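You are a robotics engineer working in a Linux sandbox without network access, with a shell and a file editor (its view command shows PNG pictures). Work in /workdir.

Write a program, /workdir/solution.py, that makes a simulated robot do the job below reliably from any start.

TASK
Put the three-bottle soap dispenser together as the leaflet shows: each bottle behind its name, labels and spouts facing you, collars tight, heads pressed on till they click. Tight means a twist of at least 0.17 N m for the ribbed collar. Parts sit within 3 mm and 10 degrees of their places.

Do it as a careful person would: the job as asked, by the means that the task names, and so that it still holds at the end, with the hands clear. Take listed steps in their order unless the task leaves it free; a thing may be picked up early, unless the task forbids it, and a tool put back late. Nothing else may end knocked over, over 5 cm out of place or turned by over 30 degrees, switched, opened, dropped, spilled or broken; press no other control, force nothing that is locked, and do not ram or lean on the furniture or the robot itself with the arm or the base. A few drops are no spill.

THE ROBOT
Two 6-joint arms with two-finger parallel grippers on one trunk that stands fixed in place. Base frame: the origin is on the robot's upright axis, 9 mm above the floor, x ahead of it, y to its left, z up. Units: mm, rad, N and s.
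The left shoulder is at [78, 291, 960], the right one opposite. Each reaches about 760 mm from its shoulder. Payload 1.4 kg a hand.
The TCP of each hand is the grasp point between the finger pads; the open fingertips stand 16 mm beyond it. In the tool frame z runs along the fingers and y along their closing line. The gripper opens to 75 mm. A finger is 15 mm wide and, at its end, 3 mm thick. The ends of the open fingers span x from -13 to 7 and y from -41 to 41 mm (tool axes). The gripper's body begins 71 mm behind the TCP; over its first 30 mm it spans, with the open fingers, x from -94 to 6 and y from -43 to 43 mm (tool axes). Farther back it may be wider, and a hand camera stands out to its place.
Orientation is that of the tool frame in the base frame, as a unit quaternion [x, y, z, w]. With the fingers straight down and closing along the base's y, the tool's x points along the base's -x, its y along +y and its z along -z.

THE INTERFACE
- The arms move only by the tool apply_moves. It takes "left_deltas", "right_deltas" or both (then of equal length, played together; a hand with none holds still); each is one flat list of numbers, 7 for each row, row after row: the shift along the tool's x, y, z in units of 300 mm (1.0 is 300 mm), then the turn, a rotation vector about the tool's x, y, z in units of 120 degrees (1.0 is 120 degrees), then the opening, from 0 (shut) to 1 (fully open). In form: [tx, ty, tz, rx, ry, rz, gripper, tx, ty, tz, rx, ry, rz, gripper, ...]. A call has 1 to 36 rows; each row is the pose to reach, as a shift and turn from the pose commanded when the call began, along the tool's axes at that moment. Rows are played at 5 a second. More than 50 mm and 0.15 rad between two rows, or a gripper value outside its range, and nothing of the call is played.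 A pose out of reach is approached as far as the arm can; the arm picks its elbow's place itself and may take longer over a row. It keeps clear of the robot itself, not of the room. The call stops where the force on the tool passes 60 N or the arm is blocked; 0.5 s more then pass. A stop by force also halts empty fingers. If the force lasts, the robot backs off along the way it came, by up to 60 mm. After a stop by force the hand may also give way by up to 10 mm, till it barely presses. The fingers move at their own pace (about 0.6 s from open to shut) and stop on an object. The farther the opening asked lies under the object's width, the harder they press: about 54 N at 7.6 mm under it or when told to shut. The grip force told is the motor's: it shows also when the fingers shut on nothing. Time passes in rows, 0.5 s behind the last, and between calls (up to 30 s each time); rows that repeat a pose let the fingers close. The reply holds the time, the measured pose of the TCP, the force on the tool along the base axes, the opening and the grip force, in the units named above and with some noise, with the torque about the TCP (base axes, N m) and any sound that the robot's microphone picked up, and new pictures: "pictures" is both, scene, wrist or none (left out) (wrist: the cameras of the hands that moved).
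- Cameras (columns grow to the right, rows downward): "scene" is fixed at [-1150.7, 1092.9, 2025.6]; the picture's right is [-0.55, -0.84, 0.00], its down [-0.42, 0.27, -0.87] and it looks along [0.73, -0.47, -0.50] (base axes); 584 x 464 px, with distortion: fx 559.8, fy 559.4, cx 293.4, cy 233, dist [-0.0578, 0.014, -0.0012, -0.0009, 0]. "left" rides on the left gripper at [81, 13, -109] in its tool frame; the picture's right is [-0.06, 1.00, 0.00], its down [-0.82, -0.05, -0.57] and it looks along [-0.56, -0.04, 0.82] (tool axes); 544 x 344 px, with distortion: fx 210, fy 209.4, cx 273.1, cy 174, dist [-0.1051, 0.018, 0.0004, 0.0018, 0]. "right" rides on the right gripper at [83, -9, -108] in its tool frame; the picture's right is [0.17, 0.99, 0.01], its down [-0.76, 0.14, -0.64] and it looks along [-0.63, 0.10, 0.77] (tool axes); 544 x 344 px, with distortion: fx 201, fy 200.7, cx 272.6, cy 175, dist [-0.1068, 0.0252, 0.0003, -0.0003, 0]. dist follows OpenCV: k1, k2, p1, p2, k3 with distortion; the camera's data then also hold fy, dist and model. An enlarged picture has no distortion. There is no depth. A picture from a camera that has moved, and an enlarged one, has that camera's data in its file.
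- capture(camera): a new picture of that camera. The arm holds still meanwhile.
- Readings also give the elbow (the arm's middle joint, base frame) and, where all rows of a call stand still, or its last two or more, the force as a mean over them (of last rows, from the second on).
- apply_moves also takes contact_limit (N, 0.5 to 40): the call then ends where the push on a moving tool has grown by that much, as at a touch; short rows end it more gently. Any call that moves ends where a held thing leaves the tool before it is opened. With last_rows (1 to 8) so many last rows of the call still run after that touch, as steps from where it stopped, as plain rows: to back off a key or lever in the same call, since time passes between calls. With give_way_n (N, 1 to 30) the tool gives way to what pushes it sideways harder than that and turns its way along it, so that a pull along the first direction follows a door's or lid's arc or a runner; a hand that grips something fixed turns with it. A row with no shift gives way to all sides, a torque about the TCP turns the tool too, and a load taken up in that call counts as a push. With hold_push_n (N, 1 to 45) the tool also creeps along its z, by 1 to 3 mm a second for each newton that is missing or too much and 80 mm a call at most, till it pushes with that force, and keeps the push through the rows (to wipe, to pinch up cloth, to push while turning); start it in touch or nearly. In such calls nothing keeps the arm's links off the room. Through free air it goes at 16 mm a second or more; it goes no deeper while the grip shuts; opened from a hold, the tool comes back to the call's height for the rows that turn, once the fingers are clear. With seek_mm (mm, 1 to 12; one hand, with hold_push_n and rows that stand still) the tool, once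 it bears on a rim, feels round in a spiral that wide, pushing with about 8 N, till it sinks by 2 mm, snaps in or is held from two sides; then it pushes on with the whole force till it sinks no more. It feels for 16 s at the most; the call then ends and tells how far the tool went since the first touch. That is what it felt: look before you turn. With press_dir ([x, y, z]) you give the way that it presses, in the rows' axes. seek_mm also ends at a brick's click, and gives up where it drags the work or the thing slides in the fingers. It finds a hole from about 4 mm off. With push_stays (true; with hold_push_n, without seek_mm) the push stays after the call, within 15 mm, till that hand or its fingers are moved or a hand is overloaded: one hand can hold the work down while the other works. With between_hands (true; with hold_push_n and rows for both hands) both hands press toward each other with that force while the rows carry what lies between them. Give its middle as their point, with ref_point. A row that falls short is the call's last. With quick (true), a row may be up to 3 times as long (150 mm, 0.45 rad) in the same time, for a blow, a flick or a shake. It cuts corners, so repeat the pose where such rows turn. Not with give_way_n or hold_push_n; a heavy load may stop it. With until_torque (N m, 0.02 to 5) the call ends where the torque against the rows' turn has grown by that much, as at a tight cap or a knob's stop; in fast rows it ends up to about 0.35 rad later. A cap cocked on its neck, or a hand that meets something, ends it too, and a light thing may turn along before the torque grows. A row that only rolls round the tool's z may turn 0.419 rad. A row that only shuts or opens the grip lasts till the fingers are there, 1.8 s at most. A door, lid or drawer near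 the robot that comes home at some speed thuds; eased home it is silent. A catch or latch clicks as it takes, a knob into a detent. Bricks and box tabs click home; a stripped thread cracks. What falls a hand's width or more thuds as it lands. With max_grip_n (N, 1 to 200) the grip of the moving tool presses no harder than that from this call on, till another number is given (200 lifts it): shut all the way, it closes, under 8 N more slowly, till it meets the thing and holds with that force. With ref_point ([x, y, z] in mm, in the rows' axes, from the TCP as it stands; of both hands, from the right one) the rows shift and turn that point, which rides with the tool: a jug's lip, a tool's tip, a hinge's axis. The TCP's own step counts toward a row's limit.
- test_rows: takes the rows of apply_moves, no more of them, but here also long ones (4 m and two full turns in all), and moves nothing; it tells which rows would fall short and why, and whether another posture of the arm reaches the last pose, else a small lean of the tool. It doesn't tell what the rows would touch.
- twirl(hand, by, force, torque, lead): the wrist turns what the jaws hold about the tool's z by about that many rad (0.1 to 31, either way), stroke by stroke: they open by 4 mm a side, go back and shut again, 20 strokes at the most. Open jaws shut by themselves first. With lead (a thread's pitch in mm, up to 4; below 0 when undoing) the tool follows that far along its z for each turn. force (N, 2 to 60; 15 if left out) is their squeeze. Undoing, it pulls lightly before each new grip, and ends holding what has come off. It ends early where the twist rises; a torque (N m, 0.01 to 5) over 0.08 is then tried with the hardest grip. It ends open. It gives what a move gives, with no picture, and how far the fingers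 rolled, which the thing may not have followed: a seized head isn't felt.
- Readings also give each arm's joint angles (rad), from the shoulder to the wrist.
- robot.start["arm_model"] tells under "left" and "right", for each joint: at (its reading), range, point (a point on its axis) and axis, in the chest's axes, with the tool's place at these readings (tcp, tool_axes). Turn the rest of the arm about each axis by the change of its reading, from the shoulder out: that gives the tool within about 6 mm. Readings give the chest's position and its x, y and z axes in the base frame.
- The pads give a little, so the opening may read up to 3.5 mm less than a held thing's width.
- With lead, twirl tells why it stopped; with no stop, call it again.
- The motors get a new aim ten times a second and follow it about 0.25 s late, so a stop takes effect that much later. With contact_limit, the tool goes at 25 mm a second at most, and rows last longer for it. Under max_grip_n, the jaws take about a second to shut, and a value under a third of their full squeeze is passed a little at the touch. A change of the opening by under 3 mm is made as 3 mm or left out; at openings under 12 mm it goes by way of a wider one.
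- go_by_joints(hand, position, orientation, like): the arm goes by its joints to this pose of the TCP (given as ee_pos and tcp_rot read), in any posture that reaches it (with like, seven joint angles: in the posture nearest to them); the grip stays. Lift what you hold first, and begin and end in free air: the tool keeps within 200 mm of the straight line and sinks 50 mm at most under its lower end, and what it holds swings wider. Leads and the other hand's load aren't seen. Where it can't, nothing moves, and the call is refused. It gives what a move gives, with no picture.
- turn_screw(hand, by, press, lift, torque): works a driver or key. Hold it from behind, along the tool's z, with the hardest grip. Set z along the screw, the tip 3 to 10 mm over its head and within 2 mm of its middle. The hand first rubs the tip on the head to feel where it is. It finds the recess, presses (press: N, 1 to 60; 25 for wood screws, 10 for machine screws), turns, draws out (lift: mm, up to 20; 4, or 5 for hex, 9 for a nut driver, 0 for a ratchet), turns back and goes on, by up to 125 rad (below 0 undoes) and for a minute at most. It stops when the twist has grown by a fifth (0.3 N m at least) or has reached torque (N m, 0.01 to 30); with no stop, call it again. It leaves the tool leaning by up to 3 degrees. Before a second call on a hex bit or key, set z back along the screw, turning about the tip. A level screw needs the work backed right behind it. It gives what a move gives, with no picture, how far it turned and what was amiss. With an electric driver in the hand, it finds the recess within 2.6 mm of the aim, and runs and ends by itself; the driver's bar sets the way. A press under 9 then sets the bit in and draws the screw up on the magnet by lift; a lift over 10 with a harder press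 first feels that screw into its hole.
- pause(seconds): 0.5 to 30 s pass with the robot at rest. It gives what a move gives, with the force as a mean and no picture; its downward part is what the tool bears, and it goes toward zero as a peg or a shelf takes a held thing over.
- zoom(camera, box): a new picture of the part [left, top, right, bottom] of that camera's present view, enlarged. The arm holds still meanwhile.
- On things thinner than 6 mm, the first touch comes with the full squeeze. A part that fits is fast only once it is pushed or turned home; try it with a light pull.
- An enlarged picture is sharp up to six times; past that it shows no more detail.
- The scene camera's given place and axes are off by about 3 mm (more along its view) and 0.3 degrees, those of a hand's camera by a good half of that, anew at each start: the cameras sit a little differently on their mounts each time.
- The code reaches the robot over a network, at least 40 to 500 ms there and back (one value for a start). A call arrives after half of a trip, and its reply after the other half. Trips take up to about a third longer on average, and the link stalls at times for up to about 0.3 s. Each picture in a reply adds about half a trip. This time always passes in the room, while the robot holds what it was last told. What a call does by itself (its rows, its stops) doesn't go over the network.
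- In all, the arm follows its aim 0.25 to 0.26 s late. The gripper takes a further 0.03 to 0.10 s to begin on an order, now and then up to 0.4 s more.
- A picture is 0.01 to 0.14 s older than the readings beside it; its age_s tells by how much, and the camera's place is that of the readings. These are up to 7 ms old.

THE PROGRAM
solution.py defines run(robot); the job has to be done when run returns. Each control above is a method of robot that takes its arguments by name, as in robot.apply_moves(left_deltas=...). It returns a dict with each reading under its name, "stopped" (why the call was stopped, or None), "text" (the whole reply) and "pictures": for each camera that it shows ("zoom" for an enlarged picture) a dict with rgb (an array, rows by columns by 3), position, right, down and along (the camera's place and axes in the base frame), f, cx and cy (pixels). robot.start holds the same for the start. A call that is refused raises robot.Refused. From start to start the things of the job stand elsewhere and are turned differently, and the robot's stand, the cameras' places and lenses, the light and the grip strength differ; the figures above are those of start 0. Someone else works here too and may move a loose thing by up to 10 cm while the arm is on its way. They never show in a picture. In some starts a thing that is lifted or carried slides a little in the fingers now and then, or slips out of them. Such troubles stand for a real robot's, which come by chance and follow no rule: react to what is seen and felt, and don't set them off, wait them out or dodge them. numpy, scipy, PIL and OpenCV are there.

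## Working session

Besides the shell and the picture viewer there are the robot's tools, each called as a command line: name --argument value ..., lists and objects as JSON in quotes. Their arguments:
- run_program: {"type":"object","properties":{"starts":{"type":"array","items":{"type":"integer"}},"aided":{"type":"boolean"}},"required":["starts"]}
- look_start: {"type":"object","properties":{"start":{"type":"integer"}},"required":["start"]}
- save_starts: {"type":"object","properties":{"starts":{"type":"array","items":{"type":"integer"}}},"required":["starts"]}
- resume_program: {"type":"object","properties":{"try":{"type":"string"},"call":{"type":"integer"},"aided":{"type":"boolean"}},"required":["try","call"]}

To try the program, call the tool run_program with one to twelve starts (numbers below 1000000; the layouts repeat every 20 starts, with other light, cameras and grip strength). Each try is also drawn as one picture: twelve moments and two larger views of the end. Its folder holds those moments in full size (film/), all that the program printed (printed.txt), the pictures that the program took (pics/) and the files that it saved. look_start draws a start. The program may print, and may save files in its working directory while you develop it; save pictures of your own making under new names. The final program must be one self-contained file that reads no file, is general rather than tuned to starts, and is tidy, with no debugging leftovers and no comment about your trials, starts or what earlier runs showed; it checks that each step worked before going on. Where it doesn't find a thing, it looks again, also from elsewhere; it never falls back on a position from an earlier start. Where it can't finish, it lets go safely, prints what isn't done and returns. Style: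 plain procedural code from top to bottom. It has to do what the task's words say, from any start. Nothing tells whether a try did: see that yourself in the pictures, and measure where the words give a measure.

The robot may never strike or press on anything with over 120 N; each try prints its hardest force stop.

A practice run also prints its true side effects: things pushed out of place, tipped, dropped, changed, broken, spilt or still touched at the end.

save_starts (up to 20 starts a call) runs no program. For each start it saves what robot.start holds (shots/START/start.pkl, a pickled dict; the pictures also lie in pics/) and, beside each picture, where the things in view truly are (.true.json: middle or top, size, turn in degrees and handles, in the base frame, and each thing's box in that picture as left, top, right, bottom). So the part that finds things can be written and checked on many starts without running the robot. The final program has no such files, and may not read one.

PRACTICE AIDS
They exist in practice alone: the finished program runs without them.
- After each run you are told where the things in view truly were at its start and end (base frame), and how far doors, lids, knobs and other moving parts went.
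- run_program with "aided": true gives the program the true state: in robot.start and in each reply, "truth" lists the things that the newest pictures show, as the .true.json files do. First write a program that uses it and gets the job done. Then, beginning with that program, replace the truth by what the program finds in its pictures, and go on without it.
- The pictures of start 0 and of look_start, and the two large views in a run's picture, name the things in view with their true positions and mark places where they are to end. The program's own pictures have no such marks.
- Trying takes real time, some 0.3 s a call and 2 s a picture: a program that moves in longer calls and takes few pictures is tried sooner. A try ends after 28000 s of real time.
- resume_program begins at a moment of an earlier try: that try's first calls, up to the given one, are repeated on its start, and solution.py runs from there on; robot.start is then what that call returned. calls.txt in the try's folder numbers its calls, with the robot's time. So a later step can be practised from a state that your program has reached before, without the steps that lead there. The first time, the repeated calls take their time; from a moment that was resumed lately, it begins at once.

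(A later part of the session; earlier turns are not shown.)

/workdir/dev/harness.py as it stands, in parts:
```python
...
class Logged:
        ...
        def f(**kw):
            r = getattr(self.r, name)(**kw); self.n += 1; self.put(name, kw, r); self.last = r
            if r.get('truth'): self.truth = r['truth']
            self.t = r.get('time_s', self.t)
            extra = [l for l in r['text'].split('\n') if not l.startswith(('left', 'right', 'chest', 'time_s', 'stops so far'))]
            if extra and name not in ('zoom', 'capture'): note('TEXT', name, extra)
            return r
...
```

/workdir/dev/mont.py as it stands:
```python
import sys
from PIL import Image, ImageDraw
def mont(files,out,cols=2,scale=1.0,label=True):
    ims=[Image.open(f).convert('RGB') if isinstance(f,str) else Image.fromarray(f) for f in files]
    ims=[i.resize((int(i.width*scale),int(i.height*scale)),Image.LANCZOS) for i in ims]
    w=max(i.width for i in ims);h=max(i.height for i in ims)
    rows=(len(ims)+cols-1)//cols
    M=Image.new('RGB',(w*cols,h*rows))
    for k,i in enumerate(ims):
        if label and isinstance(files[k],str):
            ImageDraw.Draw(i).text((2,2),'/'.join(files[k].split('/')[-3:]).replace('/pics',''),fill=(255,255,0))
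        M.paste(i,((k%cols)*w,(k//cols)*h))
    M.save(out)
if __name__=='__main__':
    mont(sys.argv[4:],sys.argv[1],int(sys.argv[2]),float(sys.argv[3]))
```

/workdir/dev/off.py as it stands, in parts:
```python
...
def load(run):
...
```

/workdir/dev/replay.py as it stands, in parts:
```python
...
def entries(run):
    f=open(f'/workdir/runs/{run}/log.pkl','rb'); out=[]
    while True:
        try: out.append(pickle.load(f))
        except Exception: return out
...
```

View /workdir/start0/pics/000_scene.png

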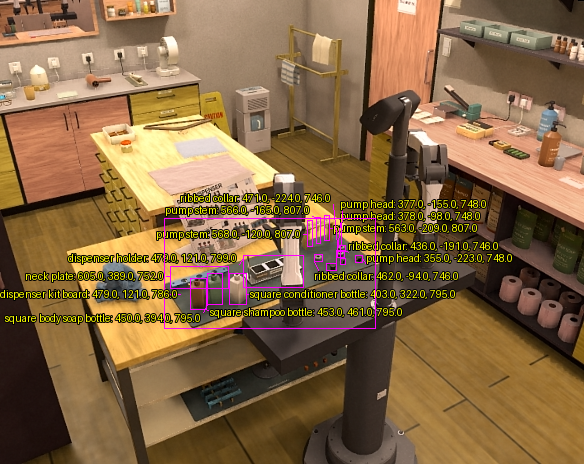

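```bash
cd /workdir && rm -f tmp/a.png && python3 - <<'E'
import sys; sys.path.insert(0,'dev')
from replay import *
for run in ['009_start0','011_start0']:
    L=entries(run)
    print(run,[ (i,e[0][0],e[1].get('camera','')[:1]) for i,e in enumerate(L) if e[2]['pictures']])
E
python3 dev/replay.py 009_start0 6-9 26-40; cat runs/011_start0/notes.txt | head -80
```

```text
009_start0 [(0, 's', ''), (1, 'z', 'l'), (2, 'z', 'l'), (3, 'z', 'r'), (4, 'z', 'r'), (6, 'c', 'r'), (8, 'c', 'l'), (11, 'c', 'l'), (12, 'z', 'l'), (14, 'c', 'l'), (15, 'z', 'l'), (20, 'c', 'l'), (21, 'z', 'l'), (22, 'c', 'r'), (23, 'z', 'r'), (25, 'c', 'l'), (26, 'z', 'l'), (27, 'c', 'r'), (28, 'z', 'r'), (37, 'c', 'l'), (40, 'c', 'l'), (41, 'z', 'l'), (43, 'c', 'l'), (44, 'z', 'l'), (48, 'c', 'l'), (49, 'z', 'l'), (50, 'c', 'r'), (51, 'z', 'r'), (53, 'c', 'l'), (54, 'z', 'l'), (55, 'c', 'r'), (56, 'z', 'r'), (65, 'c', 'l'), (68, 'c', 'l'), (69, 'z', 'l'), (71, 'c', 'l'), (72, 'z', 'l'), (77, 'c', 'l'), (78, 'z', 'l'), (79, 'c', 'r'), (80, 'z', 'r'), (82, 'c', 'l'), (83, 'z', 'l'), (84, 'c', 'r'), (85, 'z', 'r'), (94, 'c', 'l')]
011_start0 [(0, 's', ''), (3, 'c', 'l'), (4, 'z', 'l'), (6, 'c', 'l'), (7, 'z', 'l'), (12, 'c', 'l'), (13, 'z', 'l'), (14, 'c', 'r'), (15, 'z', 'r'), (25, 'c', 'l'), (26, 'z', 'l'), (27, 'c', 'r'), (28, 'z', 'r'), (31, 'c', 'l'), (37, 'c', 'l'), (43, 'c', 'l'), (49, 'c', 'l'), (55, 'c', 'l'), (61, 'c', 'l'), (67, 'c', 'l'), (73, 'c', 'l'), (79, 'c', 'l'), (85, 'c', 'l'), (91, 'c', 'l'), (97, 'c', 'l')]
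[0 0s] PLAN ribbed collar left 1.6785742843363276 0.4999999999999998 True [ -68.    0.  124.   -0.   -0. -100.]
[4 451s] refine True [-0.93  0.15  0.   -0.   -0.   -0.  ] [[38, 48], [161, 207]]
[4 451s] miss [  4.33  -0.27 -42.92  -0.24  -1.04  -0.05]
[7 456s] refine True [-0.66  0.02 -0.   -0.    0.    0.  ] [[37, 56], [169, 231]]
[7 456s] miss [ 1.53 -1.42 -0.09 -0.37 -0.09  0.13]
[9 463s] closed 33.00043569199021 53.7 [-0.68 -0.7   0.39  0.23 -0.09 -0.06]
[15 470s]    own [ -66.82   -1.82  178.73    0.32   -0.21 -100.05] [[33, 36], [124, 158]]
[15 470s]    far [ -66.55   -2.33  177.98    0.38   -0.24 -100.08] [[11, 28], [44, 83]]
[15 470s]    both [ -66.78   -1.52  178.56    0.3    -0.07 -100.04] [[33, 36], [120, 158], [12, 28], [13, 83]]
[15 470s]    was [ -66.21   -1.08  178.45    0.17   -0.3  -100.07] True True
[15 470s]    true ribbed collar [ -66.46   -1.34  179.53 -100.  ] 0
[15 470s] CHECKPOINT over stem
[16 477s] hover [ -68.04    0.34  171.36    0.08   -0.17 -100.06]
[17 479s] down 30 [-68.51  -0.16 153.08  -0.09  -0.16 -99.92] [-4.5  0.5  1.9]
[18 484s] wiggle [ -69.77   -4.86  144.93   -1.23   -1.04 -100.12] [-1.5  0.5 -1.5]
[19 485s] down 20 [-68.26   0.69 145.58   0.05  -0.01 -99.81] [ 4.  -0.9  0. ]
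[20 490s] wiggle [ -68.53   -4.54  136.76   -1.14   -1.05 -100.07] [ 2.3 -0.2 -0.9]
[21 491s] down 10 [-68.35   0.69 135.6   -0.07   0.16 -99.93] [ 4.4 -1.8  1.2]
[22 496s] wiggle [-68.34  -0.02 135.05   0.07  -0.11 -99.95] [-2.5  0.3  0.6]
[23 497s] down 0 [ -67.47    0.99  134.47    0.34    0.18 -100.02] [2.7 0.1 8.8]
[24 502s] wiggle [-67.53   0.39 135.01   0.16   0.06 -99.91] [-1.2  0.2  1.4]
[28 502s]    own [-68.14   0.56 135.41  -0.47  -0.33 -99.84] [[24, 28], [104, 121]]
[28 502s]    far [-68.13   0.02 135.13  -0.01  -0.19 -99.84] [[5, 23], [36, 68]]
[28 502s]    both [-68.2    0.3  135.52  -0.59  -0.35 -99.84] [[23, 28], [105, 121], [3, 23], [36, 69]]
[28 502s]    was [-67.9    0.86 135.27   0.24   0.16 -99.84] True True
[28 502s]    true ribbed collar [ -67.65    0.75  136.69 -100.  ] 0
[28 502s] CHECKPOINT on neck
[28 502s] [0.76 0.55 0.41 0.3  0.25 0.21 0.19 0.17 0.16 0.17 0.19 0.22 0.27 0.34 0.47 0.64 0.91 1.42  inf  inf  inf  inf  inf  inf  inf  inf  inf  inf  inf  inf  inf  inf  inf  inf  inf 1.11]
[28 502s] range [-10.   80.2 170. ]
[30 511s] STROKE 0 8 90.19596870870008 [-68.68  -1.52 132.66  -0.37   0.47 -10.51]
[30 511s] ft [-8.9, -0.3, -0.2] [-0.05, -0.04, 0.07] 31.4 8.4 dq [ 1.56 23.   -3.18  6.9  -5.   -0.55]
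[31 511s]    true ribbed collar [-68.78   1.76 135.61 169.  ] 0
[31 511s]     [([484.0, 185.0, 808.0], -94.0), ([480.0, 121.0, 799.0], -93.0)]
[34 523s] back [-68.77   0.53 134.01  -0.1    0.03 170.12]
[36 532s] STROKE 1 8 180.0 [-69.03   0.02 131.63  -0.34   0.48 -10.34]
[36 532s] ft [1.7, -2.0, 2.3] [0.03, 0.0, 0.05] 31.5 6.0 dq [ 1.15 17.95  4.61  5.22 -6.73  2.89]
[37 532s]    true ribbed collar [-67.71   1.82 134.54 -11.  ] 1
[37 532s]     [([484.0, 184.0, 809.0], -95.0), ([480.0, 121.0, 799.0], -93.0)]
[40 543s] back [-68.44   0.26 131.84  -0.04   0.22 170.06]
[42 552s] STROKE 2 8 180.0 [-68.85  -1.47 128.71  -0.37   0.49 -10.27]
[42 552s] ft [-7.2, 0.2, 0.3] [0.0, -0.05, 0.05] 31.4 10.1 dq [ 1.9  22.24 -9.6  15.54 -6.77  5.25]
[43 552s]    true ribbed collar [-67.71   1.82 132.4  168.  ] 0
[43 552s]     [([483.0, 184.0, 809.0], -95.0), ([480.0, 121.0, 799.0], -93.0)]
[46 564s] back [-68.79  -0.59 129.77  -0.21   0.4  170.04]
[48 573s] STROKE 3 8 180.0 [-68.1   -0.83 126.46  -0.29   0.57 -10.43]
[48 573s] ft [-5.0, -0.4, 0.5] [0.01, -0.08, 0.06] 31.5 6.4 dq [ 4.03 20.22 -6.26 15.3  -5.22  4.45]
[49 573s]    true ribbed collar [-67.71   1.82 131.33 -12.  ] 1
[49 573s]     [([483.0, 184.0, 809.0], -95.0), ([480.0, 121.0, 799.0], -93.0)]
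[52 585s] back [-68.77  -1.24 129.78  -0.24   0.66 169.93]
[54 594s] STROKE 4 8 180.0 [-68.69  -0.94 127.    -0.24   0.49 -10.07]
[54 594s] ft [-2.3, 0.3, -0.2] [-0.05, 0.01, 0.08] 31.4 9.9 dq [ 2.13 24.86 -8.22 15.77 -6.85  9.35]
[55 594s]    true ribbed collar [-67.65   0.75 129.18 168.  ] 0
[55 594s]     [([483.0, 184.0, 809.0], -95.0), ([480.0, 121.0, 799.0], -93.0)]
[58 606s] back [-69.18   0.22 127.07  -0.09   0.08 169.93]
[60 615s] STROKE 5 8 180.0 [-67.49  -1.66 124.3   -0.57   0.28 -10.36]
[60 615s] ft [-7.5, 1.2, -0.3] [-0.04, -0.02, 0.04] 31.5 7.3 dq [  3.32  18.67  -0.81   6.69 -10.4    4.77]
[61 615s]    true ribbed collar [-67.71   1.82 128.11 -12.  ] 0
[61 615s]     [([483.0, 184.0, 809.0], -95.0), ([480.0, 121.0, 799.0], -93.0)]
[64 626s] back [-68.27  -0.63 125.18  -0.28   0.55 169.98]
[66 636s] STROKE 6 8 180.0 [-67.65  -0.49 122.63  -0.62   0.48 -10.54]
[66 636s] ft [3.0, -0.5, 1.0] [-0.1, 0.01, -0.01] 31.4 10.4 dq [ 4.18 11.98  8.85  1.85 -6.94  2.49]
[67 636s]    true ribbed collar [-67.71   1.82 127.04 167.  ] 1
[67 636s]     [([484.0, 184.0, 809.0], -95.0), ([479.0, 121.0, 799.0], -93.0)]
[70 647s] back [-68.     0.31 125.89  -0.19   0.45 169.87]
[72 657s] STROKE 7 8 180.0 [-72.99  -1.34 120.47  -0.8    1.34  -9.5 ]
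[72 657s] ft [-12.0, 0.0, 0.6] [0.04, -0.11, 0.2] 31.6 10.0 dq [-0.86 18.98 -4.55 12.    7.42 17.93]
[73 657s]    true ribbed collar [-67.65   0.75 125.97  81.  ] 0
[73 657s]     [([483.0, 184.0, 809.0], -95.0), ([479.0, 121.0, 799.0], -93.0)]
[76 669s] back [-68.46  -1.3  122.5   -0.18   0.64 170.05]
[78 678s] STROKE 8 8 180.0 [-77.85  -0.38 118.92  -0.58   2.12  -9.77]
[78 678s] ft [-5.4, 1.9, 1.5] [0.05, -0.07, 0.07] 30.0 5.4 dq [-5.57 18.97 -4.04 10.56 21.55  8.02]
[79 678s]    true ribbed collar [-66.58   0.8  125.97  82.  ] 1
[79 678s]     [([483.0, 183.0, 809.0], -95.0), ([479.0, 121.0, 799.0], -93.0)]
[82 690s] back [-67.95   0.24 124.09  -0.22   0.15 170.04]
[84 699s] STROKE 9 12 180.0 [-77.99  -0.36 120.75  -0.62   2.    -9.52]
[84 699s] ft [-8.5, 1.7, -0.5] [-0.03, -0.04, 0.08] 30.0 6.1 dq [-6.82 20.83 -0.61  6.13 19.31 11.42]
[85 699s]    true ribbed collar [-66.58   0.8  125.97  82.  ] 1
[85 699s]     [([483.0, 184.0, 809.0], -95.0), ([479.0, 121.0, 799.0], -93.0)]
[88 711s] back [-67.86  -0.26 123.87  -0.22   0.13 170.05]
[90 720s] STROKE 10 16 180.0 [-77.31   0.61 121.74  -0.52   2.01  -9.33]
```

View /workdir/tmp/a.png

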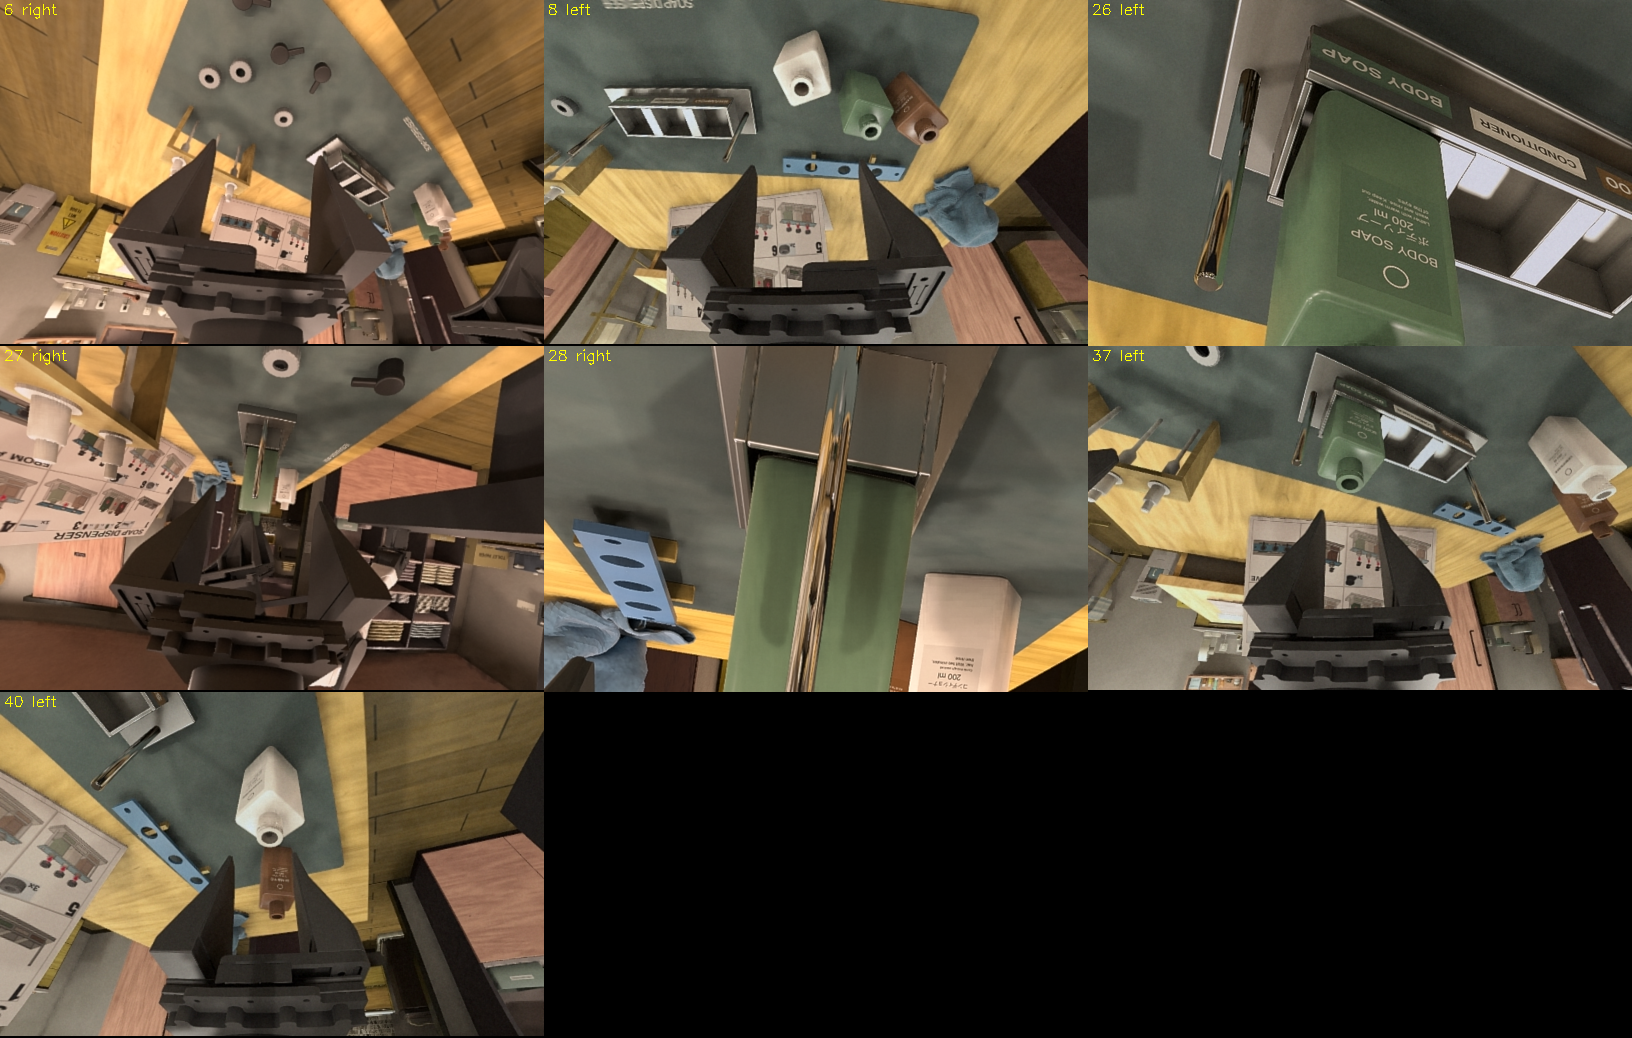

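```bash
cd /workdir && cat > tmp/lab.py <<'E'
import pickle,numpy as np,cv2
F=pickle.load(open('tmp/faces.pkl','rb'))
print(len(F),F[0][1].shape,F[0][1].dtype,F[0][2:],sum(f[0] for f in F))
def meas(p):
    g=p.astype(np.float32)
    g=np.log(g.mean(2)+8) if g.ndim==3 else np.log(g+8)
    g=cv2.GaussianBlur(g,(0,0),sigmaX=2,sigmaY=1)
    z=86-np.arange(112)/2
    def ridge(zc,half,slack):
        out=[]
        for dz in np.arange(-slack,slack+.1,.5):
            r=int(round((86-zc-dz)*2)); h=int(half*2)
            a,b=g[r]-g[r-h],g[r]-g[r+h]
            out+= [np.median(np.minimum(a,b)[12:53]),np.median(np.minimum(-a,-b)[12:53])]
        return max(out)
    return ridge(72,3.5,4)
R=np.array([(f[0],meas(f[1]),min(f[2]),f[3]) for f in F])
for lo,hi in ((0,.3),(.3,.45),(.45,.7),(.7,1.2),(1.2,9)):
    s=R[(R[:,2]>=lo)&(R[:,2]<hi)]
    print(lo,hi,'label',np.sort(s[s[:,0]==1,1]).round(3)[:14],'blank',np.sort(s[s[:,0]==0,1]).round(3)[::-1][:8],len(s))
E
python3 tmp/lab.py
```

```text
290 (112, 65, 3) uint8 (array([0.84666949, 0.51941098]), np.float64(0.6011132981420477)) 142
0 0.3 label [-0.01  -0.001  0.003  0.006  0.013  0.016  0.047  0.049  0.059  0.061
  0.063  0.065  0.07   0.073] blank [0.051 0.04  0.021 0.007 0.005 0.005 0.004 0.002] 79
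0.3 0.45 label [0.079 0.092 0.141 0.152 0.158 0.161 0.162 0.166 0.167 0.193 0.197 0.199
 0.201 0.204] blank [0.024 0.019 0.015 0.006 0.004 0.004 0.002 0.002] 64
0.45 0.7 label [0.231 0.247 0.247 0.255 0.255 0.259 0.261 0.266 0.269 0.274 0.276 0.276
 0.287 0.287] blank [0.011 0.01  0.008 0.007 0.007 0.006 0.006 0.005] 58
0.7 1.2 label [0.243 0.244 0.268 0.271 0.273 0.274 0.284 0.288 0.292 0.293 0.309 0.315
 0.322 0.341] blank [0.012 0.007 0.003 0.003 0.003 0.002 0.001 0.001] 51
1.2 9 label [0.216 0.219 0.221 0.224 0.238 0.246 0.248 0.252 0.253 0.262 0.274 0.289
 0.395 0.401] blank [ 0.006  0.005  0.005  0.003  0.003 -0.002 -0.002 -0.003] 38
```

save_starts --starts '[20,25,48,137]'

```text
shots/20: start.pkl, pics/000_scene.true.json, pics/000_right.true.json, pics/000_left.true.json
shots/25: start.pkl, pics/000_scene.true.json, pics/000_right.true.json, pics/000_left.true.json
shots/48: start.pkl, pics/000_scene.true.json, pics/000_right.true.json, pics/000_left.true.json
shots/137: start.pkl, pics/000_scene.true.json, pics/000_right.true.json, pics/000_left.true.json
```

```bash
cd /workdir && python3 - <<'E'
import json
for a,b in ((0,20),(17,137)):
    for s in (a,b):
        t=json.load(open(f'shots/{s}/pics/000_scene.true.json'))
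        t=t if isinstance(t,list) else t.get('things',t)
        print(s,[(x['name'][-14:],x['centre'],x['yaw']) for x in t if any(k in x['name'] for k in ('holder','square','pump head'))][:6])
E
sed -n 1,60p runs/009_start17/notes.txt | cut -c1-170
```

```text
0 [('shampoo bottle', [453.0, 461.0, 795.0], -34.0), ('itioner bottle', [403.0, 322.0, 795.0], 21.0), ('dy soap bottle', [450.0, 394.0, 795.0], 165.0), ('pump head', [378.0, -98.0, 748.0], 104.0), ('pump head', [377.0, -155.0, 748.0], -132.0), ('pump head', [355.0, -223.0, 748.0], -155.0)]
20 [('shampoo bottle', [453.0, 461.0, 795.0], -34.0), ('itioner bottle', [403.0, 322.0, 795.0], 21.0), ('dy soap bottle', [450.0, 394.0, 795.0], 165.0), ('pump head', [378.0, -98.0, 748.0], 104.0), ('pump head', [377.0, -155.0, 748.0], -132.0), ('pump head', [355.0, -223.0, 748.0], -155.0)]
17 [('shampoo bottle', [64.0, 589.0, 800.0], -166.0), ('itioner bottle', [127.0, 519.0, 800.0], -68.0), ('dy soap bottle', [37.0, 666.0, 800.0], -166.0), ('pump head', [397.0, 180.0, 750.0], -141.0), ('pump head', [437.0, 153.0, 750.0], 179.0), ('pump head', [489.0, 65.0, 750.0], 132.0)]
137 [('shampoo bottle', [64.0, 589.0, 800.0], -166.0), ('itioner bottle', [127.0, 519.0, 800.0], -68.0), ('dy soap bottle', [37.0, 666.0, 800.0], -166.0), ('pump head', [397.0, 180.0, 750.0], -141.0), ('pump head', [437.0, 153.0, 750.0], 179.0), ('pump head', [489.0, 65.0, 750.0], 132.0)]sed: can't read runs/009_start17/notes.txt: No such file or directory
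```

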